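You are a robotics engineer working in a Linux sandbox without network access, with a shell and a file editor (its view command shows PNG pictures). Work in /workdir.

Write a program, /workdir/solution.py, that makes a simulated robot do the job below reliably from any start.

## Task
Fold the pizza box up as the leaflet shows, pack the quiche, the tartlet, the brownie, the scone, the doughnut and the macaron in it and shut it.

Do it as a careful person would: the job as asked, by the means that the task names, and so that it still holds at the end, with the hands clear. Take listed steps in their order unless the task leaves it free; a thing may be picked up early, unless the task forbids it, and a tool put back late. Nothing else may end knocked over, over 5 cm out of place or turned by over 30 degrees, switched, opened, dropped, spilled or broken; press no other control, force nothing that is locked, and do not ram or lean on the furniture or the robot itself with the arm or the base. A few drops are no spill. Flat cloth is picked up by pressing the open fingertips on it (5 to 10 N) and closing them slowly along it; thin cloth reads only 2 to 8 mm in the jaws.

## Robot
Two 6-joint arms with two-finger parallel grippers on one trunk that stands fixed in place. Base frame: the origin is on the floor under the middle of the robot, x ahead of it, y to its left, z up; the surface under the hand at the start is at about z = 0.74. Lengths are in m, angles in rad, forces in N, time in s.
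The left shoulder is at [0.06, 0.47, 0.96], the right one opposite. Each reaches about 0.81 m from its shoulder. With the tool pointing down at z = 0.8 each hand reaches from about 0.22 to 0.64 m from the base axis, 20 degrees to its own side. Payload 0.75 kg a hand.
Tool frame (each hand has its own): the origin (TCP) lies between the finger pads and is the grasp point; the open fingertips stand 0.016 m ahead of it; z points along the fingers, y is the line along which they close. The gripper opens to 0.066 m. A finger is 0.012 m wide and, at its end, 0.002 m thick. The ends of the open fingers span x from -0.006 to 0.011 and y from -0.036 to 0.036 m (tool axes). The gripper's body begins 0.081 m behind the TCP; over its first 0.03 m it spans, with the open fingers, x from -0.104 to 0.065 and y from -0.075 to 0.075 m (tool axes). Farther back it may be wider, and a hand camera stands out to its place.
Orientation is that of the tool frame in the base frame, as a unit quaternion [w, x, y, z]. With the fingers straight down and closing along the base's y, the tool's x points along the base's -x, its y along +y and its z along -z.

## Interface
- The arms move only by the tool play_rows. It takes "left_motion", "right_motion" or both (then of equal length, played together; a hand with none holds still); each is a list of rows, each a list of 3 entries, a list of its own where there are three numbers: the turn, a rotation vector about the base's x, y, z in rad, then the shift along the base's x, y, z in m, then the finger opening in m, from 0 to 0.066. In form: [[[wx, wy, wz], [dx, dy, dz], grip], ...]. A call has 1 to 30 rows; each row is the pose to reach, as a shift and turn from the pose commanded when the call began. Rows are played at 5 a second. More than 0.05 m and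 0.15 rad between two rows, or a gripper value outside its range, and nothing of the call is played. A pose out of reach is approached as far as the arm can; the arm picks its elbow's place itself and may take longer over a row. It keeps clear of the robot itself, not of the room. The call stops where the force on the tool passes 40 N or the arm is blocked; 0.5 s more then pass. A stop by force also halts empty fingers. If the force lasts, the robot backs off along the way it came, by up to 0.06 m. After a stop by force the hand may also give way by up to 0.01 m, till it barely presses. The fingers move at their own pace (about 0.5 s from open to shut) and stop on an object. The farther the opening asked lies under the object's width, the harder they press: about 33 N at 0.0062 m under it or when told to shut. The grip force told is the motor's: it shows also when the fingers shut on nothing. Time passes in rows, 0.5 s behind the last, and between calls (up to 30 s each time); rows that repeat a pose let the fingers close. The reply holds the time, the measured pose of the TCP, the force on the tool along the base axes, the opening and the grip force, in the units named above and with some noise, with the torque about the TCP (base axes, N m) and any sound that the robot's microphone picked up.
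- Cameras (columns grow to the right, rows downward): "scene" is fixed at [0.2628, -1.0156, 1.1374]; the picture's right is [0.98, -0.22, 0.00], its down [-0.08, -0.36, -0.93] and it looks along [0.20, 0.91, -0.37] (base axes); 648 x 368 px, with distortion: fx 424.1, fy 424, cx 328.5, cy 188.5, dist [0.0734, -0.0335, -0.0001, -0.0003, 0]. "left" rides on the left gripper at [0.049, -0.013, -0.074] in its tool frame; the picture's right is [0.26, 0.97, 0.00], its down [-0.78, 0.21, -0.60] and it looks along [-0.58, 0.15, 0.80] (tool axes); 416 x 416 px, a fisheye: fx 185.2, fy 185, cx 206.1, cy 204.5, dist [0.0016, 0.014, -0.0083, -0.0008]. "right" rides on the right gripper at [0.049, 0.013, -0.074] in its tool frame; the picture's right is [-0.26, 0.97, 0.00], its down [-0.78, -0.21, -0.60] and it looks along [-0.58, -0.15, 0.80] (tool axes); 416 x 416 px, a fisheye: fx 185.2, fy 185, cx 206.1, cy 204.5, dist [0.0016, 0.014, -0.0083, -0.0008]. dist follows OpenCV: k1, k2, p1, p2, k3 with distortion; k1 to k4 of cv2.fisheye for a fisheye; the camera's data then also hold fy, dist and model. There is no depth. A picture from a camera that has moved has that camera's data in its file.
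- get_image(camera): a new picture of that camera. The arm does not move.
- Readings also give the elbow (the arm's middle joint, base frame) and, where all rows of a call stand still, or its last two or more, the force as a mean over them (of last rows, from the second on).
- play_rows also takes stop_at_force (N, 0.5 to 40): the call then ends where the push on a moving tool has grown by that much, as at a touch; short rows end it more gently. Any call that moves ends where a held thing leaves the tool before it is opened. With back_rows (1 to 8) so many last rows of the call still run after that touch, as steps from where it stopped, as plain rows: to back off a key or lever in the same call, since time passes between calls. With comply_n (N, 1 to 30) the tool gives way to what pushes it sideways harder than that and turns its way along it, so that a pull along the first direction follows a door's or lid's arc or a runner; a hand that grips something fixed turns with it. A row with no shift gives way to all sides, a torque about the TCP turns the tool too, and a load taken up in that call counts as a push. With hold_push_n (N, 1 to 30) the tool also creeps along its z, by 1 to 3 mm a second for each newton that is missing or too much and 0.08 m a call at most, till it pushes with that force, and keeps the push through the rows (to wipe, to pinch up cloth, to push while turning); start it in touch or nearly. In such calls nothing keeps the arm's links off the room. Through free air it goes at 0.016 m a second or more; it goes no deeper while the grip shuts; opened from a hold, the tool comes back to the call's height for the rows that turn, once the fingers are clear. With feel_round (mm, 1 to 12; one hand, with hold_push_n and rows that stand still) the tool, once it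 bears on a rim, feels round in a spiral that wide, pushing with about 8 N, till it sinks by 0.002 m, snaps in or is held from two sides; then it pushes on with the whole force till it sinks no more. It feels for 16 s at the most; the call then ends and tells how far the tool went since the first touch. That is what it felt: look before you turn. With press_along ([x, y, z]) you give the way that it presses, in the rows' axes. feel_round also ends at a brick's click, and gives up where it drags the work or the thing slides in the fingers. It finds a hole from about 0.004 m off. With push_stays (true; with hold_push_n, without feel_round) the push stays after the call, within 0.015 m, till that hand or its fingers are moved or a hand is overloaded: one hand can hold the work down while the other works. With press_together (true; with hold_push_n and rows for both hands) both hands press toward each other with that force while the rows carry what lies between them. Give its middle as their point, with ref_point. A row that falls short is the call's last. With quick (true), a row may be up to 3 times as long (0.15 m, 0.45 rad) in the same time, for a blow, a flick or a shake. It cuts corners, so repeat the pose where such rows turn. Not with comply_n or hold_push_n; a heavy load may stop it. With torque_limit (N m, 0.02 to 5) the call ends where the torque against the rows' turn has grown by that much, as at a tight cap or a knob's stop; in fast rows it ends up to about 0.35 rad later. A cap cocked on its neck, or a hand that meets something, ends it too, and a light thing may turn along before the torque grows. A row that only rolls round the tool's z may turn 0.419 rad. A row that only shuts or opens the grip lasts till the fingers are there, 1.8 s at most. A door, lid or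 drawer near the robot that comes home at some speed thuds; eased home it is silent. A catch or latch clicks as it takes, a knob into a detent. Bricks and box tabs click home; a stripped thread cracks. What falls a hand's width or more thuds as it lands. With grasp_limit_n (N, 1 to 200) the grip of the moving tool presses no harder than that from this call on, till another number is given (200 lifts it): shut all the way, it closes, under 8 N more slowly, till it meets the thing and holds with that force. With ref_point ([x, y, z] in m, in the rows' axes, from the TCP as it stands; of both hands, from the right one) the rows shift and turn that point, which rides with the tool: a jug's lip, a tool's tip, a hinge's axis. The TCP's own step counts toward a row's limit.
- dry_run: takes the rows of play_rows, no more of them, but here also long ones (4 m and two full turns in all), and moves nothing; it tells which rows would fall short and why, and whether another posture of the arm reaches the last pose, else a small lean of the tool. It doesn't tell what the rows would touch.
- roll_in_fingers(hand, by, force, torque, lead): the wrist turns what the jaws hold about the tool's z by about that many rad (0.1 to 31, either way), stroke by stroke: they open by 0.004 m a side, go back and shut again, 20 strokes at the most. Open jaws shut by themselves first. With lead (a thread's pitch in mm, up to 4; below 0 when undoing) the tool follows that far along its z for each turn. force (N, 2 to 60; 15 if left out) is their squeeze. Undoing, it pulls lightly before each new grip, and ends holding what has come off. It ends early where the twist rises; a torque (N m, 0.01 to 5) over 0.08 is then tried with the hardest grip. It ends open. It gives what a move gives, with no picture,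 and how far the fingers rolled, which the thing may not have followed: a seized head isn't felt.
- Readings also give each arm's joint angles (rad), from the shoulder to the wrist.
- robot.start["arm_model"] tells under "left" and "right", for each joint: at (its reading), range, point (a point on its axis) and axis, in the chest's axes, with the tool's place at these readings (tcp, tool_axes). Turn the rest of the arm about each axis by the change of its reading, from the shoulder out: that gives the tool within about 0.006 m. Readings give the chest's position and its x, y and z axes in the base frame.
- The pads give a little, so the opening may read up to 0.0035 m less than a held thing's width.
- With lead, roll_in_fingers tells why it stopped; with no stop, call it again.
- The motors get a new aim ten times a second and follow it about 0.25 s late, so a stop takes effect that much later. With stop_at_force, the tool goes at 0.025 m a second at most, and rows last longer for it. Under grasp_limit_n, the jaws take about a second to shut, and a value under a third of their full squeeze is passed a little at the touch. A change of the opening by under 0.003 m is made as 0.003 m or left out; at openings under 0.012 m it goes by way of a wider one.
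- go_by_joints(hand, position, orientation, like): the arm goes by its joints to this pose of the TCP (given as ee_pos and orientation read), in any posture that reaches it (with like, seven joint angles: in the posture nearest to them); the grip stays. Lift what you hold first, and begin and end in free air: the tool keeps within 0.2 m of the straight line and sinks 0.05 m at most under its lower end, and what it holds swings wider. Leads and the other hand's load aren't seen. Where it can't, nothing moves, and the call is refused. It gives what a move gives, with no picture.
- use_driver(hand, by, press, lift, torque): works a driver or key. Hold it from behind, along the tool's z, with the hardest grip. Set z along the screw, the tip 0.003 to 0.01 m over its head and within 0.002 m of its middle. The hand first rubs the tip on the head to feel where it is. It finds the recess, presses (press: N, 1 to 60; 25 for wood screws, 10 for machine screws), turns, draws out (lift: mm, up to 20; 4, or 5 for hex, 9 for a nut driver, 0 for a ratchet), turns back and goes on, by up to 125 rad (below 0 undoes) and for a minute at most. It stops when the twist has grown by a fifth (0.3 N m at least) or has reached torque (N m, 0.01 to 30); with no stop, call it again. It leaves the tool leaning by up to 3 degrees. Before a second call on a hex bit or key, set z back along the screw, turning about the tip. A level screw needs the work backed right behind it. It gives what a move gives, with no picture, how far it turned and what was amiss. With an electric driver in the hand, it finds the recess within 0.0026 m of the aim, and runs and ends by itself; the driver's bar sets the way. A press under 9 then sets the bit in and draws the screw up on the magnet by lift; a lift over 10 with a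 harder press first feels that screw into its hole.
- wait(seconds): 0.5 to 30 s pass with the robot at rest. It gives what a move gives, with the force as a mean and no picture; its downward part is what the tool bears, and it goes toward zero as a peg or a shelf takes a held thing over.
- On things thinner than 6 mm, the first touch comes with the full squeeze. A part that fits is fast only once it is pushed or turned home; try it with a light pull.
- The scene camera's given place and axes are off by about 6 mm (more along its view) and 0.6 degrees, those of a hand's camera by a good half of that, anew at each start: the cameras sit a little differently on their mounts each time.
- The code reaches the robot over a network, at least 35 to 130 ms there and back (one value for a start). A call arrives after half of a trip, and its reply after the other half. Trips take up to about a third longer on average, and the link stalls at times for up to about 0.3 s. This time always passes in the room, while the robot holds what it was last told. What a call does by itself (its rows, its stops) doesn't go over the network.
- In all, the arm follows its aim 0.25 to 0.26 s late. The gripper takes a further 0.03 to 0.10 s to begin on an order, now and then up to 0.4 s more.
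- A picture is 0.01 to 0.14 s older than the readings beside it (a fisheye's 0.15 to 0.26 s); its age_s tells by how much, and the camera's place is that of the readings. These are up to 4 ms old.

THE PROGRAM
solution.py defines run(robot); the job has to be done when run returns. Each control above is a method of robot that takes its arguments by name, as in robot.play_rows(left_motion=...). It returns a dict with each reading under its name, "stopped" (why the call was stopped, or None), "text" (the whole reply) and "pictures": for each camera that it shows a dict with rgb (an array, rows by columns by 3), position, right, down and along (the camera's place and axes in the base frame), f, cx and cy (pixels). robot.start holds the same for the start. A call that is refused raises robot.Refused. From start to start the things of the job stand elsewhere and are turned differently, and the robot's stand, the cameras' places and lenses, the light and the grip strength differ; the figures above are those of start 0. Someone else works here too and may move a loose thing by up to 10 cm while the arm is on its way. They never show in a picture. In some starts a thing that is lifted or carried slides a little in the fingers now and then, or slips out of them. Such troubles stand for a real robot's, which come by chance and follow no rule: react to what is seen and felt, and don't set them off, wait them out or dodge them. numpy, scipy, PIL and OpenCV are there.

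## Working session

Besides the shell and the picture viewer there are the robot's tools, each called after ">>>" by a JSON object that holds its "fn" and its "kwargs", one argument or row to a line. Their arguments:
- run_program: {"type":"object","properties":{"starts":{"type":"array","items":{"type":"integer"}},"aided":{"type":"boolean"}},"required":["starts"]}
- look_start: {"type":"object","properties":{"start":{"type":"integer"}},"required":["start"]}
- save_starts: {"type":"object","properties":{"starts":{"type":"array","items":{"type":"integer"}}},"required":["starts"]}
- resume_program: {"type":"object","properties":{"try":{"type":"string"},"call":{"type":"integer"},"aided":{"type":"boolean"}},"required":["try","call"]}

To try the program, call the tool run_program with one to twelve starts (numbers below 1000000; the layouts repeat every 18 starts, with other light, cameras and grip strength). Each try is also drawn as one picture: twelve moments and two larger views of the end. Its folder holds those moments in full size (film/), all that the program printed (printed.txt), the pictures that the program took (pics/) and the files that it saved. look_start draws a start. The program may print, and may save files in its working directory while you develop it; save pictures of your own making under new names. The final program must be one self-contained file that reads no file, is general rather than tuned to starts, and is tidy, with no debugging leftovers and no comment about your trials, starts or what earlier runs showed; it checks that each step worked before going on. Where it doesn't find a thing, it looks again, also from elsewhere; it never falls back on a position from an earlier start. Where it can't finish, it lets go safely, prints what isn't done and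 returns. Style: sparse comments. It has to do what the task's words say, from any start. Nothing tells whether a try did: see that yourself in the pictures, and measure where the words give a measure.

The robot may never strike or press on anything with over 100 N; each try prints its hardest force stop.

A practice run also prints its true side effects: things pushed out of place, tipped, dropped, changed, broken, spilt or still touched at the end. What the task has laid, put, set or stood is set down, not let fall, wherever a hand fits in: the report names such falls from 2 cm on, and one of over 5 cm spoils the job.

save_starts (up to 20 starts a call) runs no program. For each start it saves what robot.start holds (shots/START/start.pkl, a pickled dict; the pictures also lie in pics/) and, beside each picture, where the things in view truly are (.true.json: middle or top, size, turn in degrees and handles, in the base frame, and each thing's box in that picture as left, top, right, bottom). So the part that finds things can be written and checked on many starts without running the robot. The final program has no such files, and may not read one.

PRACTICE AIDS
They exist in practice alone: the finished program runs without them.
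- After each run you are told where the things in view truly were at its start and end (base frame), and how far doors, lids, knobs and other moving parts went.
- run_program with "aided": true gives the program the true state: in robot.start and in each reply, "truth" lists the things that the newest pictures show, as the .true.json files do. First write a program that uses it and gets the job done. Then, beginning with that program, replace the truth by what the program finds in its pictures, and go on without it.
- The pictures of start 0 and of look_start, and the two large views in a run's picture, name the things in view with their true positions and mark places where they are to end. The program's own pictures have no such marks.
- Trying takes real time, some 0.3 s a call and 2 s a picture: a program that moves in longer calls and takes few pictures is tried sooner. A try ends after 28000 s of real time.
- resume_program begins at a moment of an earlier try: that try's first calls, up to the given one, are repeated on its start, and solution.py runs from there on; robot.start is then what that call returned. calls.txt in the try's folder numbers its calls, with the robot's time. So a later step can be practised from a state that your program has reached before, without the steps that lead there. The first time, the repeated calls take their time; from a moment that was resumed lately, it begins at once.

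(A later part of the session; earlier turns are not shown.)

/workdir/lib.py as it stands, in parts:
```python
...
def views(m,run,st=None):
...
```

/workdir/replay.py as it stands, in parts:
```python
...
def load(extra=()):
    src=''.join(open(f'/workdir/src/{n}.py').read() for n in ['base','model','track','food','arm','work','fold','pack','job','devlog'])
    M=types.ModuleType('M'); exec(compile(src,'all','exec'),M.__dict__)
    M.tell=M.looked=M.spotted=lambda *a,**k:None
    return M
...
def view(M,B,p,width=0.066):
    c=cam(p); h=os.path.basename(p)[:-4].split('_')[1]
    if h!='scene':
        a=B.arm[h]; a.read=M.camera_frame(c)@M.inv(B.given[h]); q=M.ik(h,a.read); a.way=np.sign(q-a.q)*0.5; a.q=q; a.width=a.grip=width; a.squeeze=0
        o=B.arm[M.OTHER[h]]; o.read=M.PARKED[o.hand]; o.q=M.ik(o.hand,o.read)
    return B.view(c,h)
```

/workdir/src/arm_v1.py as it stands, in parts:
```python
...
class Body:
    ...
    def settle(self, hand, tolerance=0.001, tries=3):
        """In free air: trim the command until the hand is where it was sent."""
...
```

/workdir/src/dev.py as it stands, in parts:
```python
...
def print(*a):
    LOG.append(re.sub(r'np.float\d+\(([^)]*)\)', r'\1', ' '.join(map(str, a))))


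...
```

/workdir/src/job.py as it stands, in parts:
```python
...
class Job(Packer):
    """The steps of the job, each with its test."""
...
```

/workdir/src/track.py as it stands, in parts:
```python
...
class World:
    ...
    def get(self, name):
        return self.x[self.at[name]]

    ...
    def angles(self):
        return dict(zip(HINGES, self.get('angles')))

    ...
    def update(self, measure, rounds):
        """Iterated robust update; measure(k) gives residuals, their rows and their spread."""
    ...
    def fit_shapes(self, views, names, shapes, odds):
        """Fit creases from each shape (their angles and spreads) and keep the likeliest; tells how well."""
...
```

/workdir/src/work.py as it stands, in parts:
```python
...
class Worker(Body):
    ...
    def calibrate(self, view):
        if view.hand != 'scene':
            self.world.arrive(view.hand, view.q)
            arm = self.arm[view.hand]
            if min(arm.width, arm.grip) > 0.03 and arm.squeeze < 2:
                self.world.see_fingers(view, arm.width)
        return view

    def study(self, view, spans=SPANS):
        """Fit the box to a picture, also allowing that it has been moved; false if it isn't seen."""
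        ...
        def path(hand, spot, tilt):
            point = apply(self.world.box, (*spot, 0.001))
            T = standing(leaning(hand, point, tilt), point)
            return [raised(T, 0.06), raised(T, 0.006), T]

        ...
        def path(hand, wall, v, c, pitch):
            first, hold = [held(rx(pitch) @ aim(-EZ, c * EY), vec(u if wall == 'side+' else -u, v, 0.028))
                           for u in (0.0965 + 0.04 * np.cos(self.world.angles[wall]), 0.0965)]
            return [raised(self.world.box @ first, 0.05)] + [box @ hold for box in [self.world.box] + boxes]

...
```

```bash
cd /workdir && cat src/arm.py; cat src/devlog.py | head -70
```

```text
STIFFNESS = vec(108, 312, 212, 67, 138, 31)
FRICTION = vec(4.5, 11.7, 6.5, 2.8, 3, 4) * 1e-3
SCATTER = vec(1.3, 1.3, 2.2, 3, 3.5, 3.5) * 1e-3
SLACK = vec(1.2, 1.2, 2, 3, 3, 3) * 1e-3
DECK = (0.175, 0.84)
FINGER = np.array([(.003, .003, .008, .006), (.002, .006, -.007, .010), (0, .009, -.025, .015), (0, .012, -.048, .022)])
PALM = np.array([(.05, 0, -.08, .025), (-.083, 0, -.115, .03), (-.045, 0, -.125, .025), (0, 0, -.13, .036), (0, 0, -.17, .04),
                 (0, 0, -.21, .04), (.005, .02, -.095, .026), (.005, -.02, -.095, .026)])
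BULK = np.vstack([PALM[:2], [(.005, s * .055, -.092, .022) for s in (-1, 1)]])
OTHER = dict(zip(HANDS, HANDS[::-1]))


class Trouble(Exception):
    """A step went wrong and may be tried again."""


def sag(hand, q):
    T, on, axes = chain(hand, q)
    return (np.cross(T[:3, 3] - 0.1 * T[:3, 2] - on, EZ) * axes).sum(1) * vec(0, .044, .04, .09, .06, 0)


def held(R, point, local=TIP):
    """The tool pose with these axes that has the tool's point `local` at `point`."""
    return frame(R, point - R @ local)


def raised(T, height):
    return frame(T[:3, :3], T[:3, 3] + height * EZ)


def line(A, B, step=0.03, turn=0.1):
    n = int(max(np.linalg.norm(B[:3, 3] - A[:3, 3]) / step, np.linalg.norm(logr(B[:3, :3] @ A[:3, :3].T)) / turn)) + 1
    return [blend(A, B, k / n) for k in range(1, n + 1)]


def through(poses, step=0.03, turn=0.1):
    return [T for A, B in zip(poses, poses[1:]) for T in line(A, B, step, turn)]


def backed(T, distance):
    return T @ frame(p=(0, 0, -distance))


def wrench(T, force, at=TIP):
    return np.r_[force, np.cross(T[:3, :3] @ at, force)]


def deck_gap(spheres):
    return (np.hypot((spheres[:, 0] - DECK[0]).clip(0), (spheres[:, 2] - DECK[1]).clip(0)) - spheres[:, 3]).min()


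def strain(hand, poses):
    """How awkward the worst stretch of this path is; over 1 it can't be played."""
    worst, q = 0, None
    for T in poses[:1] + through(poses, 0.06, 0.25):
        last, q = q, ik(hand, T, q)
        worst = max(worst, (stretch(hand, T) - 0.53) / 0.06, (0.4 - np.minimum(q - Q_LOW, Q_HIGH - q).min()) / 0.3,
                    (0.45 - q[4]) / 0.4, 0 if last is None else (np.abs(q - last).max() - 0.3) / 0.5,
                    (0.016 - deck_gap(np.c_[apply(T, BULK[:, :3]), BULK[:, 3]])) / 0.013)
    return worst


def balls(hand, T, width):
    """Spheres that stand for the hand and forearm, from the fingertips back."""
    fingers = [(x, s * (width / 2 + y), z, r) for x, y, z, r in FINGER for s in (-1, 1)]
    tool = np.vstack([fingers, [(.005, s * max(.04, width / 2 + .021), -.092, .022) for s in (-1, 1)], PALM])
    on = chain(hand, ik(hand, T))[1]
    return np.vstack([np.c_[apply(T, tool[:, :3]), tool[:, 3]], np.c_[np.linspace(on[3], on[2], 6)[1:], np.full(5, .04)]])


def gap(a, b):
    return (np.linalg.norm(a[:, None, :3] - b[:, :3], axis=2) - a[:, None, 3] - b[:, 3]).min()


def slab_gap(spheres, T, shape):
    """The least distance from spheres to a flat convex outline in the frame T."""
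    p = apply(inv(T), spheres[:, :3])
    return (np.hypot(beyond(p, shape).clip(0), p[:, 2]) - spheres[:, 3]).min()


def whole_arm(hand, T, width):
    on = chain(hand, ik(hand, T))[1]
    return np.vstack([balls(hand, T, width), np.c_[np.linspace(on[2], on[0] - 0.1 * EZ, 9), np.full(9, .05)]])


class Arm:
    """Turns true tool poses into commands, allowing for sag, friction, play and the force to be put on."""

    def __init__(self, hand, world, reply):
        self.hand, self.world = hand, world
        self.way, self.grip, self.extra = np.zeros(6), OPEN, np.zeros(6)
        self.lag = np.c_[np.zeros(6), FRICTION]
        self.doubt = np.array([np.diag([0.004**2, (0.25 * f)**2]) for f in FRICTION])
        self.take(reply)
        self.relax()
        self.resync()

    def take(self, reply):
        self.read = tool_frame(reply, self.hand)
        self.q = joints(reply, self.hand)
        if stretch(self.hand, self.read) < 0.59 and abs(self.q[4]) > 0.3:
            self.q = ik(self.hand, self.read, self.q)
        self.width = reply[self.hand + '_grip_width']
        self.squeeze = reply[self.hand + '_finger_force']
        self.force = np.array(reply.get(self.hand + '_mean force', reply[self.hand + '_wrist_force']))  #dev

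    def relax(self):
        self.command = fk(self.hand, self.q + 0.9 * sag(self.hand, self.q))

    def resync(self):
        self.goal, self.wanted, self.load, self.extra = self.pose, self.q.copy(), np.zeros(6), np.zeros(6)
        self.doubt[:, 0, 0] += 0.006**2

    @property
    def pose(self):
        return self.world.tool(self.hand, self.q, self.way, self.read)

    def plan(self, poses, loads):
        """For each pose: the command, and what the joints should then read."""
        rows, way = [], self.way
        wanted = self.wanted if self.load.any() or self.extra.any() else self.q
        active = np.full(6, self.extra.any())
        for T, load in zip(poses, loads):
            q = ik(self.hand, T, wanted)
            step = q - self.world.error(self.hand, q, way) - wanted
            moves = (step * way > 0) & (active | (np.abs(step) > SLACK / 2)) | (np.abs(step) > SLACK * np.where(active, 0.5, 1.5))
            way, active = np.where(moves, np.sign(step), way), active | moves
            wanted = np.where(moves, q - self.world.error(self.hand, q, way), wanted)
            push = jacobian(self.hand, q).T @ load / STIFFNESS
            # Friction gives no help to a joint that yields to a heavy load.
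            rubbing = np.where(active, way * (way * push > -2 * FRICTION), np.clip(2 * push / FRICTION, -0.7, 0.7))
            aimed = wanted + sag(self.hand, wanted) + self.lag[:, 0] + self.lag[:, 1] * rubbing + push + self.extra
            rows.append((fk(self.hand, aimed), way, wanted, T, load))
        return rows

    def learn(self, before):
        """After a move through free air: how far each joint rests behind its command."""
        behind = ik(self.hand, self.command, self.q) - self.q - sag(self.hand, self.q)
        self.doubt[:, 0, 0] += min(0.005 * np.linalg.norm(self.q - before), 0.004)**2
        for j in np.flatnonzero(np.abs(self.q - before) > 0.004):
            h = vec(1, self.way[j])
            spread = h @ self.doubt[j] @ h + SCATTER[j]**2
            gain = self.doubt[j] @ h / spread
            self.lag[j] += gain * np.clip(behind[j] - h @ self.lag[j], -3 * spread**0.5, 3 * spread**0.5)
            self.doubt[j] -= np.outer(gain, h @ self.doubt[j])


class Body:
    """Both arms: moves, ways round obstacles, and pictures."""

    def __init__(self, robot):
        self.robot, self.world = robot, World()
        self.arm = {h: Arm(h, self.world, robot.start) for h in HANDS}
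        self.sounds, self.fixtures = [], []

    def take(self, reply):
        for arm in self.arm.values():
            arm.take(reply)
        self.sounds += [str(v) for k, v in reply.items() if 'sound' in k or 'hear' in k]

    def play(self, hand, poses, grips=None, loads=None, free=False, firm=0.0, carrying=False, **options):
        """Move a hand through true poses, with an opening and a push for each or for all."""
        arm, other, n = self.arm[hand], self.arm[OTHER[hand]], len(poses)
        grips = np.broadcast_to(arm.grip if grips is None else grips, n).clip(0, OPEN)
        arm.extra = np.clip(arm.extra + firm * (arm.wanted - arm.q), -0.08, 0.08) if firm else np.zeros(6)
        todo = list(zip(arm.plan(poses, np.broadcast_to(0.0 if loads is None else loads, (n, 6))), grips))
        while todo:
            rows, kept, before = [], other.command, arm.q
            for row, grip in todo:
                rows += [((C, *row[1:]), grip) for C in line(rows[-1][0][0] if rows else arm.command, row[0], 0.048, 0.145)]
            part, todo = rows[:30], rows[30:]
            (_, arm.way, arm.wanted, arm.goal, arm.load), arm.grip = part[-1]
            stop = self.send(hand, [(row[0], grip) for row, grip in part], **options)
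            gave = re.search(r'row (\d+).*left the tool', stop)
            if gave and not carrying:
                todo = rows[np.clip(int(gave[1]) - 1, 1, len(part)):]
                if other.load.any() or other.extra.any():
                    self.send(other.hand, [(C, other.grip) for C in line(other.command, kept, 0.048, 0.145)])
            elif stop:
                for arm in self.arm.values():
                    arm.resync()
                raise Trouble(stop)
        if free:
            arm.learn(before)

    def send(self, hand, rows, **options):
        """Play commanded poses and openings; tells why they were cut short. A stop relaxes both arms."""
        A = self.arm[hand].command
        motion = [[logr(C[:3, :3] @ A[:3, :3].T).tolist(), (C[:3, 3] - A[:3, 3]).tolist(), float(grip)] for C, grip in rows]
        reply = self.robot.play_rows(**{hand + '_motion': motion}, **options)
        self.take(reply)
        self.arm[hand].command = rows[-1][0]
        if reply['stopped']:
            print('  stop', hand, reply['stopped'][8:60])  #dev
            for arm in self.arm.values():
                arm.relax()
        return reply['stopped'] or ''.join(str(v) for k, v in reply.items() if 'out of reach' in k)

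    def move(self, hand, T, grip=None, step=0.03, exact=None, **options):
        """A straight move through free air; with `exact`, the fingertips end within about that of their place."""
        arm = self.arm[hand]
        poses = line(arm.goal, T, step)
        if exact and len(poses) > 1:
            poses.insert(-1, blend(poses[-2], T, 0.75))
        self.play(hand, poses, grip, free=True, **options)
        for _ in range(2 if exact else 0):
            if self.miss(hand) > exact:
                self.play(hand, [T], free=True)

    def miss(self, hand):
        arm = self.arm[hand]
        tips = [TIP + s * arm.width / 2 * EY for s in (-1, 1)]
        return np.linalg.norm(apply(arm.pose, tips) - apply(arm.goal, tips), axis=1).max()

    def room(self, hand, poses, width=OPEN, skip=(), tips=0, frames=None):
        """The least gap to anything, leaving out the panels `skip` and the first `tips` spheres of each finger."""
        spheres = np.vstack([balls(hand, T, w)[2 * tips:] for T, w in zip(poses, np.broadcast_to(width, len(poses)))])
        other, frames = self.arm[OTHER[hand]], frames or self.world.frames()
        gaps = [slab_gap(spheres, frames[n], PANELS[n][3]) for n in NAMES if n not in skip]
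        gaps += [(spheres[:, 2] - spheres[:, 3]).min() - TABLE, deck_gap(spheres)]
        gaps += [gap(spheres, balls(other.hand, other.pose, other.width)) - 0.01]
        return min(gaps + [slab_gap(spheres, T, shape) for T, shape in self.fixtures])

    def cost(self, hand, poses, width=OPEN, margin=0.012, tips=3, **options):
        awkward = strain(hand, poses)
        if awkward > 3:
            return 10 + awkward
        return awkward + 3 * max(0, awkward - 0.9) + max(0, margin - self.room(hand, poses, width, tips=tips, **options)) * 100

    def travel(self, hand, T, grip=None, **options):
        """To T by the safest of a few ways: out of the present place, across by the joints, and in."""
        arm = self.arm[hand]
        width = max(arm.width, grip or 0)

        def ways(X):
            return [[X]] + [[X, raised(X, h)] for h in (0.03, 0.07, 0.12, 0.2)] + \
                   [[X, backed(X, d), raised(backed(X, d), h)] for d in (0.04, 0.09) for h in (0, 0.06, 0.14)]

        def rated(X, w):
            least = min(0.015, self.room(hand, [X], w, tips=1) - 0.002)
            return [(max(0, strain(hand, P) - max(0.9, strain(hand, [X]))) * 10 + len(through(P)) * 0.01 +
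                     max(0, least - self.room(hand, [X] + through(P, 0.015), w, tips=1)) * 300, P) for P in ways(X)]

        def across(A, B):
            return [fk(hand, q) for q in np.linspace(ik(hand, A, arm.q), ik(hand, B), 14)]

        pairs = [(a + b, out, back) for a, out in rated(arm.goal, arm.width) for b, back in rated(T, width)]
        best = (np.inf,)
        for base, out, back in sorted(pairs, key=lambda k: k[0]):
            if base < best[0]:
                total = base + max(0, 0.03 - self.room(hand, across(out[-1], back[-1]), width)) * 60
                best = min(best, (total, out, back), key=lambda k: k[0])
        _, out, back = best
        if best[0] > 1.2: print('travel cost', hand, round(best[0], 2), len(out), len(back))  #dev
        if len(out) > 1:
            self.play(hand, through(out), free=True)
        try:
            self.jump(hand, back[-1])
        except self.robot.Refused:
            print('refused')  #dev
            self.play(hand, across(out[-1], back[-1]), free=True)
        if len(back) > 2:
            self.move(hand, back[1], grip)
        self.move(hand, T, grip, **options)

    def jump(self, hand, T):
        """Go by the joints, which also makes the commanded pose known again."""
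        arm = self.arm[hand]
        q = ik(hand, T) - self.world.error(hand, ik(hand, T), 0)
        q = q + sag(hand, q)
        C, before = fk(hand, q), arm.q
        x, y, z, w = Rot.from_matrix(C[:3, :3]).as_quat()
        self.take(self.robot.go_by_joints(hand=hand, position=C[:3, 3].tolist(), orientation=[w, x, y, z],
                                          like=np.insert(q, 2, 0).tolist()))
        arm.way = np.where(np.abs(arm.q - before) > 0.01, np.sign(arm.q - before), arm.way)
        arm.command, arm.goal, arm.wanted, arm.load, arm.extra = C, arm.pose, arm.q, np.zeros(6), np.zeros(6)
        arm.learn(before)

    def picture(self, camera):
        return self.view(self.robot.get_image(camera=camera)['pictures'][camera], camera)

    def view(self, cam, camera):
        spheres = np.vstack([whole_arm(h, a.pose, a.width) for h, a in self.arm.items() if h != camera])
        if camera == 'scene':
            return View(cam, camera).mask(camera_frame(cam), spheres)
        arm, mount = self.arm[camera], self.world.mount(camera)
        return View(cam, camera, arm.q, arm.way, arm.read).mask(arm.pose @ mount, spheres, mount, arm.width)


import pickle as _pk, base64 as _b64, copy as _cp


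class Logged:
    def __init__(self, robot):
        self.r, self.log, self.states, self.first = robot, [], {}, 0
        self.start, self.Refused = robot.start, robot.Refused
        self.log.append(('start', {}, robot.start, None))
        self.note, self.B = None, None

    def __getattr__(self, name):
        def call(**kw):
            if self.B is not None:
                self.states[self.count] = freeze(self.B)
            r = getattr(self.r, name)(**kw)
            self.log.append((name, kw, r, self.note))
            self.note = None
            return r
        return call

    @property
    def count(self):
        return self.first + len(self.log) - 1

    def save(self):
        if self.B is not None:
            self.states[self.count] = freeze(self.B)
        _pk.dump(self.log, open('log.pkl', 'wb'))
        _pk.dump((self.first, self.states), open('states.pkl', 'wb'))


def freeze(B):
    d = {k: v for k, v in vars(B).items() if k not in ('robot', 'world', 'arm')}
    return _pk.dumps(dict(body=d, world={k: v for k, v in vars(B.world).items() if k != 'debug'},
                          arm={h: {k: v for k, v in vars(a).items() if k != 'world'} for h, a in B.arm.items()}))


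def thaw(cls, robot, text):
    first, raw = _pk.loads(_b64.b64decode(text))
    s = _pk.loads(raw)
    B = cls.__new__(cls)
    s['body'].pop('packed', None)
    vars(B).update(s['body'])
    B.robot, B.world, B.arm = robot, World(), {}
    vars(B.world).update(s['world'])
    for h in HANDS:
        a = B.arm[h] = Arm.__new__(Arm)
        vars(a).update(s['arm'][h])
        a.world = B.world
        vars(a).setdefault('extra', np.zeros(6))
    robot.first = first
    vars(B).setdefault('fixtures', [])
    vars(B).setdefault('slack', 1.0)
    vars(B).setdefault('held', None)
    vars(B).setdefault('unsettled', None)
    vars(B).setdefault('placed', {})
    B.touch_ups = dict.fromkeys(HINGES, 0) | vars(B).get('touch_ups', {})
    vars(B).setdefault('catches', dict.fromkeys(HINGES, 0))
    if B.arm['right'].grip > 0: B.held = None
    return B
```

```bash
cd /workdir && sed -n 1,60p src/model.py; cat t53.py
```

```text
# The box's own frame: x toward its left side, y toward its front, z up from the middle of the card.
TABLE, CARD = 0.74, 0.003


def make_panels():
    def mirrored(points):
        return points + [(-x, y) for x, y in points[::-1]]

    panels = {'base': (None, (0, 0), (1, 0), mirrored([(.0965, -.1015), (.0965, .1015)]))}
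    for name, parent, at, way, half in [
            ('front', 'base', .1015, 1, [(.098, .1015), (.098, .1515)]),
            ('top', 'front', .1515, 1, [(.094, .1515), (.094, .1585)]),
            ('inner', 'top', .1585, 1, [(.0935, .1585), (.091, .2058)]),
            ('back', 'base', -.1015, -1, [(.097, -.1515), (.097, -.1015)]),
            ('lid', 'back', -.1515, -1, [(.092, -.345), (.092, -.1515)]),
            ('flap', 'lid', -.345, -1, [(.075, -.3866), (.0874, -.345)])]:
        panels[name] = (parent, (0, at), (0, way), mirrored(half))
    for s, tag in ((1, '+'), (-1, '-')):
        for name, parent, at, way, shape in [
                ('side', 'base', (.0965, 0), (1, 0), [(.0965, -.098), (.1461, -.098), (.1461, .098), (.0965, .098)]),
                ('front ear', 'side' + tag, (.12, .098), (0, 1),
                 [(.0998, .098), (.1461, .098), (.1461, .1325), (.1349, .1575), (.0998, .1575)]),
                ('back ear', 'side' + tag, (.12, -.098), (0, -1),
                 [(.0995, -.1551), (.1344, -.1551), (.1443, -.1351), (.1443, -.098), (.0995, -.098)]),
                ('wing', 'lid', (.092, -.25), (1, 0),
                 [(.092, -.3384), (.1338, -.3217), (.1338, -.2024), (.1162, -.172), (.1, -.1587), (.092, -.155)])]:
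            panels[name + tag] = (parent, (s * at[0], at[1]), (s * way[0], way[1]), [(s * x, y) for x, y in shape[::s]])
    return panels


PANELS = make_panels()
NAMES = list(PANELS)
HINGES = NAMES[1:]
SIDES = ('side-', 'side+')
EARS = ('back ear-', 'back ear+', 'front ear+', 'front ear-')
WALL = ('front', 'top', 'inner')
LID = ('back', 'lid', 'flap')
CUT, HOLE, FOLD = range(3)


def lineage(name):
    return [] if name == 'base' else lineage(PANELS[name][0]) + [name]


def make_marks():
    """Points along every edge and crease: panel, kind, hinge, place, outward direction."""
    marks = []

    def add(name, kind, hinge, a, b):
        a, b = vec(*a, 0), vec(*b, 0)
        n = max(1, int(np.linalg.norm(b - a) / 0.005))
        for t in (np.arange(n) + 0.5) / n:
            marks.append((NAMES.index(name), kind, hinge, a + t * (b - a), np.cross(unit(b - a), EZ)))

    for name, (_, _, _, shape) in PANELS.items():
        near = [n for n in HINGES if n == name or PANELS[n][0] == name]
        for a, b in zip(shape, shape[1:] + shape[:1]):
            on = [n for n in near if all(abs(np.dot(np.subtract(p, PANELS[n][1]), PANELS[n][2])) < 1e-4 for p in (a, b))]
import glob,re,ast,sys
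SH={'side-':'s-','side+':'s+','wing-':'w-','wing+':'w+','front ear-':'fe-','front ear+':'fe+','back ear-':'be-','back ear+':'be+'}
n=0
for f in sorted(glob.glob('/workdir/runs/1[0-9][0-9]_*/log.txt')):
    if int(f.split('/')[3][:3])<int(sys.argv[1]): continue
    ang={}; pend=None; step=''
    for l in open(f):
        for k,v in re.findall(r'(?<![\[\w])([a-z]+[+-]?)=(-?\d+)',l): ang[k]=int(v)
        m=re.match(r'\d+ == (.*?):',l)
        if m: step=m[1]
        if 'doubts' in l: pend=ast.literal_eval(l.split('doubts')[1].strip()); continue
        if pend and ' look ' in l:
            n+=1
            ch={k:(a,b,ang.get(SH.get(k,k),0)) for k,(a,b) in pend.items() if abs(a-b)>5 or abs(b-ang.get(SH.get(k,k),0))>12}
            if ch: print(f.split('/')[3],l.split()[0],step,ch)
            pend=None
print(n)
```

```bash
cd /workdir && sed -n 70,140p src/devlog.py; python3 - <<'E'
import pickle
s,ops,truth=pickle.load(open('ops/124_start21.pkl','rb'))
for k in (0,200,400):
    print(k,{n:{a:b for a,b in t.items() if a not in('box',)} for n,t in truth[k].items()} if k==200 else list(truth[k]))
print([(o[0],o[1]) for o in ops[:30]])
E
```

```text
0 ['pizza box', 'quiche', 'pizza box inside', 'tartlet', 'brownie', 'scone', 'doughnut', 'macaron', 'pizza box right side', 'pizza box right front ear', 'pizza box front wall', 'pizza box right back ear', 'pizza box wall top', 'pizza box back wall', 'pizza box inner wall', 'pizza box left side']
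200 {'pizza box': {'name': 'pizza box', 'centre': [0.366, -0.215, 0.741], 'size': [0.193, 0.203, 0.003], 'yaw': -179.0, 'tilt': 0, 'foot_top_z': [0.74, 0.743]}, 'quiche': {'name': 'quiche', 'centre': [0.541, 0.125, 0.759], 'size': [0.05, 0.05, 0.019], 'yaw': 76.0, 'tilt': 0, 'foot_top_z': [0.75, 0.769]}, 'pizza box inside': {'name': 'pizza box inside', 'top': [0.366, -0.216, 0.743], 'size': [0.166, 0.166], 'yaw': -179.0}, 'tartlet': {'name': 'tartlet', 'centre': [0.561, 0.205, 0.759], 'size': [0.05, 0.05, 0.019], 'yaw': 76.0, 'tilt': 0, 'foot_top_z': [0.75, 0.769]}, 'brownie': {'name': 'brownie', 'centre': [0.461, 0.145, 0.76], 'size': [0.046, 0.04, 0.021], 'yaw': 76.0, 'tilt': 0, 'foot_top_z': [0.75, 0.771]}, 'scone': {'name': 'scone', 'centre': [0.481, 0.225, 0.763], 'size': [0.046, 0.046, 0.026], 'yaw': 76.0, 'tilt': 0, 'foot_top_z': [0.75, 0.775]}, 'doughnut': {'name': 'doughnut', 'centre': [0.382, 0.165, 0.761], 'size': [0.052, 0.052, 0.022], 'yaw': 76.0, 'tilt': 0, 'foot_top_z': [0.75, 0.771]}, 'macaron': {'name': 'macaron', 'centre': [0.402, 0.245, 0.761], 'size': [0.044, 0.044, 0.022], 'yaw': 76.0, 'tilt': 0, 'foot_top_z': [0.75, 0.772]}, 'pizza box left side': {'name': 'pizza box left side', 'centre': [0.467, -0.213, 0.766], 'moves': 'turns', 'axis': [0.01, -1.0, 0.0], 'pivot': [0.463, -0.213, 0.741], 'now': 79.8, 'shut_open': [90.0, 0.0]}, 'pizza box left front ear': {'name': 'pizza box left front ear', 'centre': [0.466, -0.086, 0.766], 'handles': [[0.465, -0.063, 0.756]], 'moves': 'turns', 'axis': [0.18, 0.0, 0.98], 'pivot': [0.466, -0.115, 0.767], 'now': -1.1, 'shut_open': [90.0, 0.0]}, 'pizza box left back ear': {'name': 'pizza box left back ear', 'centre': [0.469, -0.34, 0.766], 'handles': [[0.468, -0.361, 0.756]], 'moves': 'turns', 'axis': [-0.18, 0.0, -0.98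], 'pivot': [0.469, -0.312, 0.767], 'now': -1.2, 'shut_open': [90.0, 0.0]}, 'pizza box front wall': {'name': 'pizza box front wall', 'centre': [0.365, -0.088, 0.742], 'moves': 'turns', 'axis': [1.0, 0.01, 0.0], 'pivot': [0.365, -0.113, 0.741], 'now': 0.6, 'shut_open': [90.0, 0.0]}, 'pizza box back wall': {'name': 'pizza box back wall', 'centre': [0.368, -0.341, 0.742], 'moves': 'turns', 'axis': [-1.0, -0.01, 0.0], 'pivot': [0.367, -0.316, 0.741], 'now': 0.1, 'shut_open': [90.0, 0.0]}, 'pizza box wall top': {'name': 'pizza box wall top', 'centre': [0.365, -0.059, 0.742], 'moves': 'turns', 'axis': [1.0, 0.01, 0.0], 'pivot': [0.365, -0.063, 0.742], 'now': 0.0, 'shut_open': [90.0, 0.0]}, 'pizza box right side': {'name': 'pizza box right side', 'centre': [0.266, -0.216, 0.766], 'moves': 'turns', 'axis': [-0.01, 1.0, 0.0], 'pivot': [0.27, -0.216, 0.741], 'now': 81.9, 'shut_open': [90.0, 0.0]}, 'pizza box inner wall': {'name': 'pizza box inner wall', 'centre': [0.364, -0.032, 0.742], 'handles': [[0.364, -0.015, 0.743]], 'moves': 'turns', 'axis': [1.0, 0.01, 0.0], 'pivot': [0.365, -0.056, 0.742], 'now': 0.0, 'shut_open': [90.0, 0.0]}}
400 ['pizza box', 'quiche', 'pizza box inside', 'tartlet', 'brownie', 'scone', 'doughnut', 'macaron', 'pizza box right back ear', 'pizza box inner wall', 'pizza box right side', 'pizza box wall top', 'pizza box front wall', 'pizza box right front ear', 'pizza box back wall', 'pizza box left front ear']
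[('step', 0), ('view', 0), ('view', 0), ('view', 0), ('forget', 0), ('forget', 0), ('study', 0), ('study', 0), ('study', 0), ('step', 0), ('view', 5), ('study', 5), ('forget', 9), ('loosen', 9), ('view', 10), ('study', 10), ('view', 13), ('study', 13), ('set_angle', 18), ('set_angle', 19), ('set_angle', 20), ('set_angle', 21), ('loosen', 23), ('view', 24), ('study', 24), ('view', 27), ('study', 27), ('set_angle', 31), ('set_angle', 32), ('set_angle', 33)]
```

```bash
cd /workdir && cat > score.py <<'E'
# replay recorded tracker ops with the present tracker; report errors against truth
import sys,pickle,glob,os,numpy as np
os.environ['OMP_NUM_THREADS']='1'
from replay import load
TN={'side+':'left side','side-':'right side','front ear+':'left front ear','front ear-':'right front ear','back ear+':'left back ear','back ear-':'right back ear',
    'front':'front wall','top':'wall top','inner':'inner wall','back':'back wall','lid':'lid','flap':'lid flap','wing+':'left wing','wing-':'right wing'}
def go(run):
    import cv2; cv2.setNumThreads(1)
    M=load(); out=[]; M.print=lambda *a,**k: out.append((cur[0],'P',' '.join(map(str,a))))
    start,ops,truth=pickle.load(open(f'/workdir/ops/{run}.pkl','rb'))
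    class R: Refused=RuntimeError
    R.start=start
    B=M.Job(R); views=[]; rows=[]; cur=[0]; step=''
    names={k:[n for n in sum((list(t) for t in truth.values()),[]) if n.startswith('pizza box') and n.endswith(v.split()[-1]) and all(w in n for w in v.split()) and ('ear' in n)==('ear' in v)][:1] for k,v in TN.items()}
    names['lid']=['pizza box lid']
    for name,k,a in ops:
        cur[0]=k; seen=None
        if name=='step':
            step=a
            if hasattr(B,'settle') and a.startswith('folding the flap'): B.settle()
        elif name=='view':
            for h,d in a[2].items(): vars(B.arm[h]).update(d)
            views.append(B.view(a[0],a[1]))
        elif name in('set_angle','forget','loosen'): getattr(B.world,name)(*a[0],**a[1])
        elif name=='calibrate': B.calibrate(views[a[0]])
        elif name=='study':
            B.unsure=dict(a[2]); seen=B.study(views[a[0]],a[1]); hand=views[a[0]].hand
        elif name=='fit_shapes':
            if a[1]==M.WALL:
                def odds(front,top,inner):
                    rests=min(front,top,inner)>-0.2 and (top+inner>2.8 if front>1.3 else top+inner<2.3)
                    return 20*(front>1.3 and a[2]>=2)-1000*(not rests)
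                shapes=M.WALL_SHAPES
            else: odds=lambda b,l,f:10*(b+l>3.05); shapes=M.LID_SHAPES
            seen=B.world.fit_shapes([views[i] for i in a[0]],a[1],shapes,odds)>0.5; B.unsure={}; hand='shapes'
        if seen is not None:
            T=truth[k]; err={}
            for n in M.HINGES:
                if names[n] and names[n][0] in T and n not in B.unsure: err[n]=(np.degrees(B.world.angles[n]),T[names[n][0]]['now'])
            box=None
            if 'pizza box' in T:
                b=T['pizza box']; x=B.world.get('box'); box=((x[0]-b['centre'][0])*1e3,(x[1]-b['centre'][1])*1e3,(np.degrees(x[2])-b['yaw'])%360-180)
            rows.append((k,step,hand,seen,err,box,list(B.unsure)))
    print(run,end=' ',flush=True)
    return run,rows,out
if __name__=='__main__':
    from multiprocessing import Pool
    runs=sys.argv[2:] or sorted(os.path.basename(p)[:-4] for p in glob.glob('/workdir/ops/*.pkl'))
    pickle.dump(Pool(2).map(go,runs,1),open(f'/workdir/v/score_{sys.argv[1]}.pkl','wb'))
E
cat > rep.py <<'E'
import sys,pickle,numpy as np,collections
R=pickle.load(open(f'/workdir/v/score_{sys.argv[1]}.pkl','rb')); verbose=len(sys.argv)>2
E=collections.defaultdict(list); Bx=[]; unseen=0; n=0; doubts=0
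for run,rows,out in R:
    doubts+=sum('doubts' in o[2] for o in out); last={}
    for k,step,hand,seen,err,box,uns in rows:
        n+=1; unseen+=not seen
        if not seen:
            if verbose: print(run,k,step,hand,'UNSEEN')
            continue
        if box: Bx.append(box)
        bad={}
        for h,(a,b) in err.items():
            E[h.strip('+-')].append(a-b)
            big=abs(a-b)>(25 if 'ear' in h else 15)
            if big and not last.get(h): bad[h]=(round(a),round(b))
            last[h]=big
        if bad and verbose: print(run,k,step,hand,bad,[o[2] for o in out if o[0]==k and 'doubts' in o[2]])
print('looks',n,'unseen',unseen,'doubts',doubts,'box rms',np.sqrt((np.array(Bx)**2).mean(0)).round(2))
for h,e in E.items():
    e=np.abs(e); print(f'{h:10s} n{len(e):5d} med {np.median(e):.1f} p90 {np.percentile(e,90):.1f} p99 {np.percentile(e,99):.1f} >15: {(e>15).sum()}')
E
ls ops; time python3 score.py a && python3 rep.py a v
```

```text
121_start23.pkl
121_start24.pkl
121_start26.pkl
121_start27.pkl
121_start32.pkl
121_start53.pkl
124_start21.pkl
124_start22.pkl
124_start25.pkl
124_start28.pkl
121_start23 121_start24 121_start27 121_start26 121_start53 121_start32 
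Still running in the background as job /tmp/bash_jobs.1000/da9c6a7471c8 (pid 18770).
```

```bash
cd /workdir && for r in 121 124 126; do python3 t42.py $r wing; done 2>&1 | cut -c1-170 | head -90
```

```text
## 121_start23
435 wing- c/d5a12 4:4/d-2a13 22:22/d-2a14 40:41/d-1a14 57:60/d-1a14 =27
461 wing- 60:57/d0a23 92:95/d5a23 123:121/d3a19 155:152/d4a18 =83
475 wing- 116:90/d-2a45 147:143/d1a42 178:172/d-2a41 =95
489 wing+ c/d0a19 4:4/d0a20 22:22/d-1a20 40:40/d0a19 57:18/d14a20 =18
516 wing+ c/d3a18 14:22/d2a18 32:39/d11a10>7 50:54/d10a11>3 68:77/d7a19 =38
536 wing+ 66:76/d7a26 98:110/d9a27 129:134/d4a26 159:156/d1a26 =89
## 121_start24
464 wing- c/d0a18 4:5/d-2a18 22:23/d-2a18 40:42/d-1a18 57:61/d0a19 =28
491 wing- 62:56/d0a24>3 93:86/d-1a23 125:125/d4a23 156:154/d2a23 =85
506 wing+ c/d0a19 4:5/d0a20 22:23/d-1a18 40:41/d0a17 57:60/d1a19>5 =28
535 wing+ 58:60/d5a20 89:89/d6a18 108:115/d9a19 =62
547 wing+ 93:95/d1a42 125:122/d-1a42 156:158/d4a42 172:170/d2a41 =92
## 121_start26
512 wing- c/d1a14 4:4/d-2a17 22:0/d17a16 =0
531 wing- c/d3a14 4:4/d-2a15 22:22/d-2a15 40:41/d-1a15 57:60/d0a16 =27
547 wing- 55:58/d0a23 87:94/d4a23 103:112/d9a19 =56
560 wing- 89:90/d1a38 121:122/d0a37 152:154/d4a35 170:167/d1a33 =91
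575 wing+ c/d3a17 4:4/d0a17 22:0/d17a16 =0
596 wing+ c/d1a16 4:4/d-2a17 22:22/d-1a17 40:5/d17a17 =5
612 wing+ c/d-1a19 5:9/d-2a19 23:24/d9a12>10 41:36/d13a9>5 58:53/d8a14 =23
632 wing+ 55:54/d2a19 87:85/d3a20 103:113/d10a21>3 =60
645 wing+ 92:89/d2a40 123:113/d0a40 155:154/d3a40 171:168/d3a38 =92
## 121_start27
461 wing- c/d1a16 4:4/d-2a17 22:4/d17a18 =4
484 wing- c/d-1a21 4:8/d-1a22 22:22/d8a17>4 40:6/d16a14 =6
498 wing- c/d3a13 6:10/d-3a16 24:30/d-2a16 41:49/d-1a17 59:68/d0a17 =32
515 wing- 64:60/d-2a27 96:102/d6a24 127:129/d4a21 159:154/d1a21 =86
530 wing+ c/d4a14 4:5/d-1a15 22:23/d-1a13 40:42/d0a13 57:17/d15a19>9 =17
558 wing+ c/d4a16 19:21/d0a16 37:40/d0a15 55:60/d1a16 72:79/d4a16 =40
578 wing+ 68:75/d9a24 99:103/d7a24 131:127/d3a24 160:150/d-1a26 =85
591 wing+ 116:90/d2a42 148:140/d2a41 178:172/d-1a39 =96
## 121_start32
510 wing- c/d2a15 4:3/d-2a15 22:22/d-1a16 40:41/d-1a16 57:60/d0a16 =27
537 wing- 59:57/d6a17 91:92/d7a16 122:119/d4a16 154:148/d4a16 157:145/d2a16 =83
552 wing- 116:90/d1a42 147:142/d2a42 178:172/d-1a38 =95
566 wing+ c/d-1a17 4:5/d-4a17 22:24/d-3a19 40:42/d-2a19 57:62/d-1a20 =28
596 wing+ 59:59/d3a22 90:100/d10a21 122:129/d10a22 153:152/d3a21>4 157:152/d2a22 =86
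## 121_start53
506 wing- c/d2a14 4:4/d-4a16 22:23/d-3a15 40:42/d-2a16 57:62/d-1a16 =28
533 wing- 61:58/d2a21 93:94/d4a21 124:123/d3a20 156:158/d4a20 =82
547 wing- 115:84/d0a41 146:141/d2a41 178:172/d-2a39 =94
559 wing+ c/d4a15 4:4/d0a16 22:22/d1a16 40:40/d1a16 57:58/d1a17 =26
587 wing+ 57:58/d2a22 89:94/d5a23 108:118/d9a23 =62
601 wing+ 94:90/d2a38 125:115/d0a39 157:156/d3a40 173:170/d3a38 =93
## 124_start21
533 wing- c/d-1a19 4:5/d-1a20 22:23/d-2a21 40:42/d-1a21 57:60/d0a21 =27
560 wing- 59:58/d5a20 91:92/d8a18 122:114/d9a14 154:131/d4a15 157:131/d3a16>3 =74
575 wing- 107:95/d-1a44 139:133/d1a41 170:169/d3a39 178:172/d2a37 =97
590 wing+ c/d3a15 4:4/d-1a16 22:4/d16a15 =4
609 wing+ c/d1a15 5:7/d-3a17 22:26/d-2a16 40:46/d-1a16 58:65/d1a17 =30
629 wing+ 58:62/d8a18 89:96/d11a18 108:113/d9a19 =60
647 wing+ 90:84/d2a35 121:110/d1a35 153:147/d3a34 170:163/d1a34 =88
## 124_start22
467 wing- c/d3a11>4 4:4/d-5a14>4 22:23/d-4a15 40:43/d-4a16 57:63/d-2a16 =28
494 wing- 60:56/d7a16 91:90/d8a15 123:120/d5a16 154:140/d1a16 =78
507 wing- 111:94/d0a40>3 142:141/d1a40 174:172/d3a36 178:172/d1a35 =98
521 wing+ c/d2a15 4:4/d-3a15 22:23/d-3a14 40:42/d-2a14 57:60/d0a17 =27
551 wing+ 57:57/d7a17 88:88/d7a17 106:109/d8a19>4 =59
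565 wing+ 89:82/d2a35 120:109/d1a35 152:150/d3a36 169:165/d3a36 =89
## 124_start25
442 wing- c/d1a16 4:4/d-2a17 22:22/d-2a18 40:41/d-1a18 57:60/d0a18 =28
469 wing- 61:59/d4a21 92:86/d1a22 124:122/d3a20>3 155:156/d5a20 =86
484 wing+ c/d0a16 4:4/d-3a19 22:23/d-2a19 40:42/d-1a19 57:60/d0a21 =27
514 wing+ 58:57/d6a18 90:90/d7a19 108:111/d8a21 =60
527 wing+ 90:85/d1a37 122:113/d0a37 153:152/d3a37 170:167/d2a36 =90
## 124_start28
436 wing- c/d2a15 4:5/d-1a17 22:0/d17a15>5 =0
460 wing- c/d4a16 4:4/d0a16 22:22/d0a16 40:5/d16a16 =5
472 wing- c/d3a13>4 8:9/d-3a14 26:28/d-2a16>3 43:47/d-1a16 61:66/d0a16 =31
489 wing- 63:61/d5a19 95:91/d4a19 126:125/d4a20 158:152/d3a20 =84
503 wing+ c/d0a16 4:4/d-2a17 22:23/d-2a18 40:42/d-1a17 57:61/d-1a19 =28
533 wing+ 58:58/d6a19 90:92/d9a17 108:111/d8a19 =59
545 wing+ 89:91/d3a38 120:115/d0a37 152:149/d3a35 169:166/d3a34 =89
## 124_start50
525 wing- c/d2a14>3 4:4/d-3a15 22:22/d-2a16 40:42/d-2a16 57:61/d-1a16 =27
552 wing- 59:57/d6a18 91:90/d7a16 122:119/d4a16 154:146/d3a16 157:146/d2a16 =82
566 wing- 115:89/d0a43 146:142/d1a43 178:172/d-1a39 =94
578 wing+ c/d0a17 4:4/d-2a19 22:22/d-1a19 40:41/d-1a18 57:59/d1a19 =26
607 wing+ 57:58/d3a22 88:98/d9a22 106:115/d8a24 =61
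619 wing+ 91:88/d2a39 123:114/d0a39 154:152/d3a38 171:166/d2a38 =91
## 124_start71
496 wing- c/d-1a14 4:2/d-2a15 22:0/d15a14>3 =0
522 wing- c/d3a16 4:4/d-1a16 22:22/d0a16 40:40/d0a17 57:58/d1a17 =26
541 wing- 59:56/d3a21 90:93/d5a21 122:128/d9a18 153:151/d3a18 157:151/d2a18 =85
555 wing+ c/d1a17 4:5/d-1a17 22:23/d0a18 40:41/d0a18 57:60/d1a19 =27
583 wing+ 57:59/d2a23 88:99/d8a24 106:118/d10a23 =62
601 wing+ 92:91/d1a41 124:118/d3a37 155:152/d3a37 172:167/d2a37 =90
## 126_start100
438 wing- c/d1a15>3 4:5/d-3a17 22:22/d-3a19>5 40:42/d-2a20 57:60/d-1a20 =27
```

```bash
cd /workdir && tail -n 150 /tmp/bash_jobs.1000/da9c6a7471c8/stdout | cut -c1-200; cat /tmp/bash_jobs.1000/da9c6a7471c8/stderr
```

```text
121_start23.pkl
121_start24.pkl
121_start26.pkl
121_start27.pkl
121_start32.pkl
121_start53.pkl
124_start21.pkl
124_start22.pkl
124_start25.pkl
124_start28.pkl
121_start23 121_start24 121_start27 121_start26 121_start53 121_start32 124_start21 124_start22 124_start25 124_start28 121_start23 665 packing the macaron left {'inner': (105, 89)} []
121_start23 705 shutting the lid left {'inner': (111, 89)} []
121_start24 573 folding the back wall left {'inner': (101, 86)} []
121_start24 671 packing the macaron left {'top': (76, 93)} []
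121_start26 811 shutting the lid left {'top': (72, 91), 'inner': (116, 88)} []
121_start27 637 folding the back wall right {'lid': (16, -2)} []
121_start27 759 packing the macaron left {'inner': (109, 90)} []
121_start27 793 shutting the lid left {'top': (66, 89)} []
121_start32 792 shutting the lid left {'flap': (96, 69)} []
121_start32 817 shutting the lid left {'lid': (46, 62)} []
121_start32 837 shutting the lid shapes {'back': (38, 16), 'flap': (59, 40)} []
121_start32 868 shutting the lid left UNSEEN
121_start32 876 shutting the lid shapes UNSEEN
121_start32 882 shutting the lid shapes {'flap': (64, 39)} []
121_start32 898 shutting the lid left {'lid': (30, 45)} []
121_start32 920 shutting the lid shapes {'back': (37, 17)} []
121_start32 967 shutting the lid shapes {'flap': (21, 40)} []
121_start53 724 packing the macaron left {'inner': (105, 90)} []
121_start53 755 shutting the lid left {'inner': (108, 90)} []
121_start53 760 shutting the lid left {'top': (69, 89)} []
124_start21 217 folding the back ear- right {'side+': (101, 82)} ["  doubts {'side-': (83, 83)}"]
124_start21 233 folding the back ear- right {'side-': (65, 81)} ["  doubts {'side-': (78, 65)}"]
124_start21 593 folding the wing+ right {'top': (51, 90)} []
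124_start21 812 shutting the lid shapes {'flap': (60, 85)} []
124_start22 687 packing the macaron left {'top': (75, 91), 'inner': (113, 88)} []
124_start22 719 shutting the lid left {'top': (74, 91)} []
124_start25 692 shutting the lid left {'inner': (105, 90)} []
124_start25 697 shutting the lid left {'top': (69, 89)} []
looks 1210 unseen 2 doubts 24 box rms [5.57 4.31 0.73]
front      n  907 med 0.2 p90 1.8 p99 3.3 >15: 0
top        n  938 med 0.1 p90 8.2 p99 38.5 >15: 52
inner      n  855 med 0.1 p90 11.7 p99 29.9 >15: 51
side       n 1789 med 0.7 p90 3.1 p99 8.7 >15: 8
front ear  n 1362 med 1.1 p90 6.1 p99 8.9 >15: 0
back       n  913 med 0.0 p90 1.1 p99 6.7 >15: 3
back ear   n 1520 med 1.0 p90 8.5 p99 21.4 >15: 43
wing       n  582 med 0.5 p90 1.7 p99 5.0 >15: 0
lid        n  325 med 0.0 p90 2.9 p99 20.4 >15: 7
flap       n  295 med 1.1 p90 3.8 p99 24.4 >15: 9

real	12m5.337s
user	18m58.058s
sys	0m5.308s
```

```bash
cd /workdir && python3 - <<'E'
import pickle,glob,numpy as np,collections
V=collections.defaultdict(list)
for f in sorted(glob.glob('ops/*.pkl')):
    s,ops,truth=pickle.load(open(f,'rb'))
    k0=[o[1] for o in ops if o[0]=='step' and o[2]=='folding the flap']
    if not k0: continue
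    for k in truth:
        if k>=k0[0]:
            for n,t in truth[k].items():
                if 'now' in t and any(w in n for w in ('side','ear','front wall','wall top','inner')): V[n].append(t['now'])
for n,v in V.items(): print(n,len(v),np.percentile(v,[0,1,10,50,90,99,100]).round(1))
E
cat src/pack.py
```

```text
pizza box wall top 2821 [88.6 88.8 89.  90.1 91.1 93.4 93.7]
pizza box right front ear 1862 [89.5 89.6 89.6 89.6 89.6 90.  90.6]
pizza box front wall 2527 [89.4 89.4 89.4 89.4 89.4 90.1 90.6]
pizza box inner wall 2586 [85.4 85.6 88.1 89.  90.1 90.6 90.6]
pizza box left side 2129 [89.1 89.1 89.2 89.2 89.6 89.7 89.7]
pizza box left front ear 2133 [89.6 89.6 89.6 89.6 89.6 90.  90.9]
pizza box left back ear 2923 [86.5 86.6 87.3 88.3 91.4 97.5 99.7]
pizza box right side 2481 [89.1 89.2 89.2 89.3 89.6 89.7 89.7]
pizza box right back ear 3556 [87.4 87.4 87.6 88.9 92.1 93.2 99.1]


PACKING = 0.357, 0.372, -0.055, 0.12
PLACES = {name: vec(u, v) for name, (v, u) in zip(PASTRIES, product((-0.058, -0.005, 0.049), (0.036, -0.036)))}
CARRY = TABLE + 0.073


def grasp(point, heading, tilt):
    """The tool round a pastry that stands at `point`, with its fingers pointing down and toward `heading`."""
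    out = rz(heading) @ EX
    R = aim(out * np.sin(tilt) - EZ * np.cos(tilt), -out)
    return held(R, point + 0.0115 * EZ, vec(0.003, 0, 0.011))


def carried(T, point):
    return raised(T, CARRY - point[2])


class Packer(Worker):
    """Finding the pastries and setting them in the box with the left hand."""

    def floor(self, point):
        for T, shape, z in ((self.world.box, PANELS['base'][3], TABLE + CARD), (self.board, BOARD, BOARD_TOP)):
            if beyond(apply(inv(T), [point]), shape)[0] < 0:
                return z
        return TABLE

    def sight(self, view, name, near, span):
        """Note where a pastry stands, if this picture shows it within `span` of `near`."""
        self.food.pop(name, None)
        for span in (span, 0.0):
            score, near, turn = find_pastry(view, self.world.camera(view), name, vec(*near[:2], self.floor(near)), span,
                                            [point for point, _ in self.food.values()])
        spotted(self, name, (score, near, turn))  #dev
        if score > 0.7:
            self.food[name] = near, turn
        return name in self.food

    def find_food(self, names):
        """Look at the board, the box and the table round them, till these pastries are found."""
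        board, box = self.board[:3, 3], self.world.box[:3, 3]
        points = [board, box, (board + box) / 2] + [board + 0.13 * rz(a) @ EX for a in (0, 1.57, 3.14)]
        self.park('right')
        for point in points:
            for _, T in self.vantages(['left'], point, 0.21, 0.2)[:1]:
                self.travel('left', T, OPEN)
                view = self.calibrate(self.picture('left'))
                if point is board:
                    self.board = find_board(self.world, [view])
                if point is box:
                    self.study(view)
                names = [name for name in names if not self.sight(view, name, point, 0.12)]
                self.obstruct()
            if not names:
                return
        raise Trouble('not found: ' + ', '.join(names))

    def in_box(self, name):
        return apply(inv(self.world.box), self.food[name][0])[:2]

    def packed(self, name):
        if name not in self.food:
            self.find_food([n for n in PASTRIES if n not in self.food])
        self.obstruct()
        spot = self.in_box(name)
        if name != self.unsettled and np.linalg.norm(spot - self.place_for(name)) < 0.015 and np.abs(spot).max() < 0.07:
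            self.placed[name] = vec(*spot, CARD / 2)
        return name in self.placed

    def place_for(self, name):
        """The pastry's place in the box, or the nearest that is free."""
        places = np.array(list(product(np.linspace(-0.036, 0.036, 13), np.linspace(-0.062, 0.052, 39))))
        costs = np.linalg.norm(places - PLACES[name], axis=1)
        for other in set(self.food) - {name}:
            apart = np.linalg.norm((places - self.in_box(other)) * (0.85, 1), axis=1)
            costs += 20 * (PASTRIES[name][0] + PASTRIES[other][0] + 0.003 - apart).clip(0)
        return places[costs.argmin()]

    def pack(self, name):
        arm, wide = self.arm['left'], 2 * PASTRIES[name][0] + 0.009

        def place():
            return apply(self.world.box, (*self.place_for(name), CARD / 2))

        def setting(hand, spin, tilt):
            T = grasp(place(), self.world.get('box')[2] - np.pi / 2 + spin, tilt)
            return [carried(T, place()), raised(T, 0.025), raised(T, 0.001)]

        def taking(hand, heading, tilt):
            point, turn = self.food[name]
            T = grasp(point, heading + wrap(4 * (turn - heading)) / 4 * (name == 'brownie'), tilt)
            return [carried(T, point), raised(T, 0.025), T]

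        self.put(*PACKING)
        self.park('right')
        self.obstruct(name)
        tilts = np.arange(0, 0.76, 0.075)
        to = self.choose(product(['left'], (0, 0.15, 0.3), tilts), setting,
                         lambda hand, spin, tilt: spin + 0.3 * tilt, width=wide, tips=0)
        out = np.arctan2(*(self.food[name][0] - SHOULDER['left'])[1::-1])
        how = self.choose(product(['left'], out + np.arange(-1.2, 1.21, 0.3), tilts), taking,
                          lambda hand, heading, tilt: 0.3 * abs(heading - out) + 8 * (tilt - to[2])**2, tips=0)
        self.travel('left', taking(*how)[0], OPEN)
        point = self.food[name][0]
        seen = self.sight(self.calibrate(self.picture('left')), name, point, 0.0)
        if not seen or np.linalg.norm(self.food[name][0] - point) > 0.025:
            raise Trouble('it has moved')
        (above, _, T), point = taking(*how), self.food.pop(name)[0]
        self.move('left', above)
        self.move('left', T, step=0.015, exact=0.002)
        self.play('left', [T] * 9, 0.0, grasp_limit_n=3.5)
        tell(self, 'gripped', 'left')  #dev
        try:
            self.unsettled = name
            self.carry(line(T, above, 0.012) + line(above, setting(*to)[0], 0.025))
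            self.look('left')
            self.set_down(*setting(*to)[::2])
            self.unsettled = None
        except Trouble:
            for _ in range(3):
                with suppress(Trouble):
                    if arm.grip == 0:
                        self.set_down(above, T)
            raise
        view = self.picture('left')
        self.study(view)
        self.sight(view, name, place(), 0.03)

    def carry(self, poses):
        if self.arm['left'].width > 0.03:
            self.play('left', poses, free=True, carrying=True)
        if self.arm['left'].width <= 0.03:
            raise Trouble('it has slipped from the fingers')

    def set_down(self, above, T):
        arm = self.arm['left']
        self.carry(through([arm.goal, raised(arm.goal, above[2, 3] - arm.goal[2, 3]), above], 0.02))
        self.carry(line(above, T, 0.012) + [T])
        tell(self, 'set', 'left')  #dev
        self.play('left', [T] * 4 + line(T, raised(above, 0.02), 0.015), min(OPEN, arm.width + 0.009), free=True)
```

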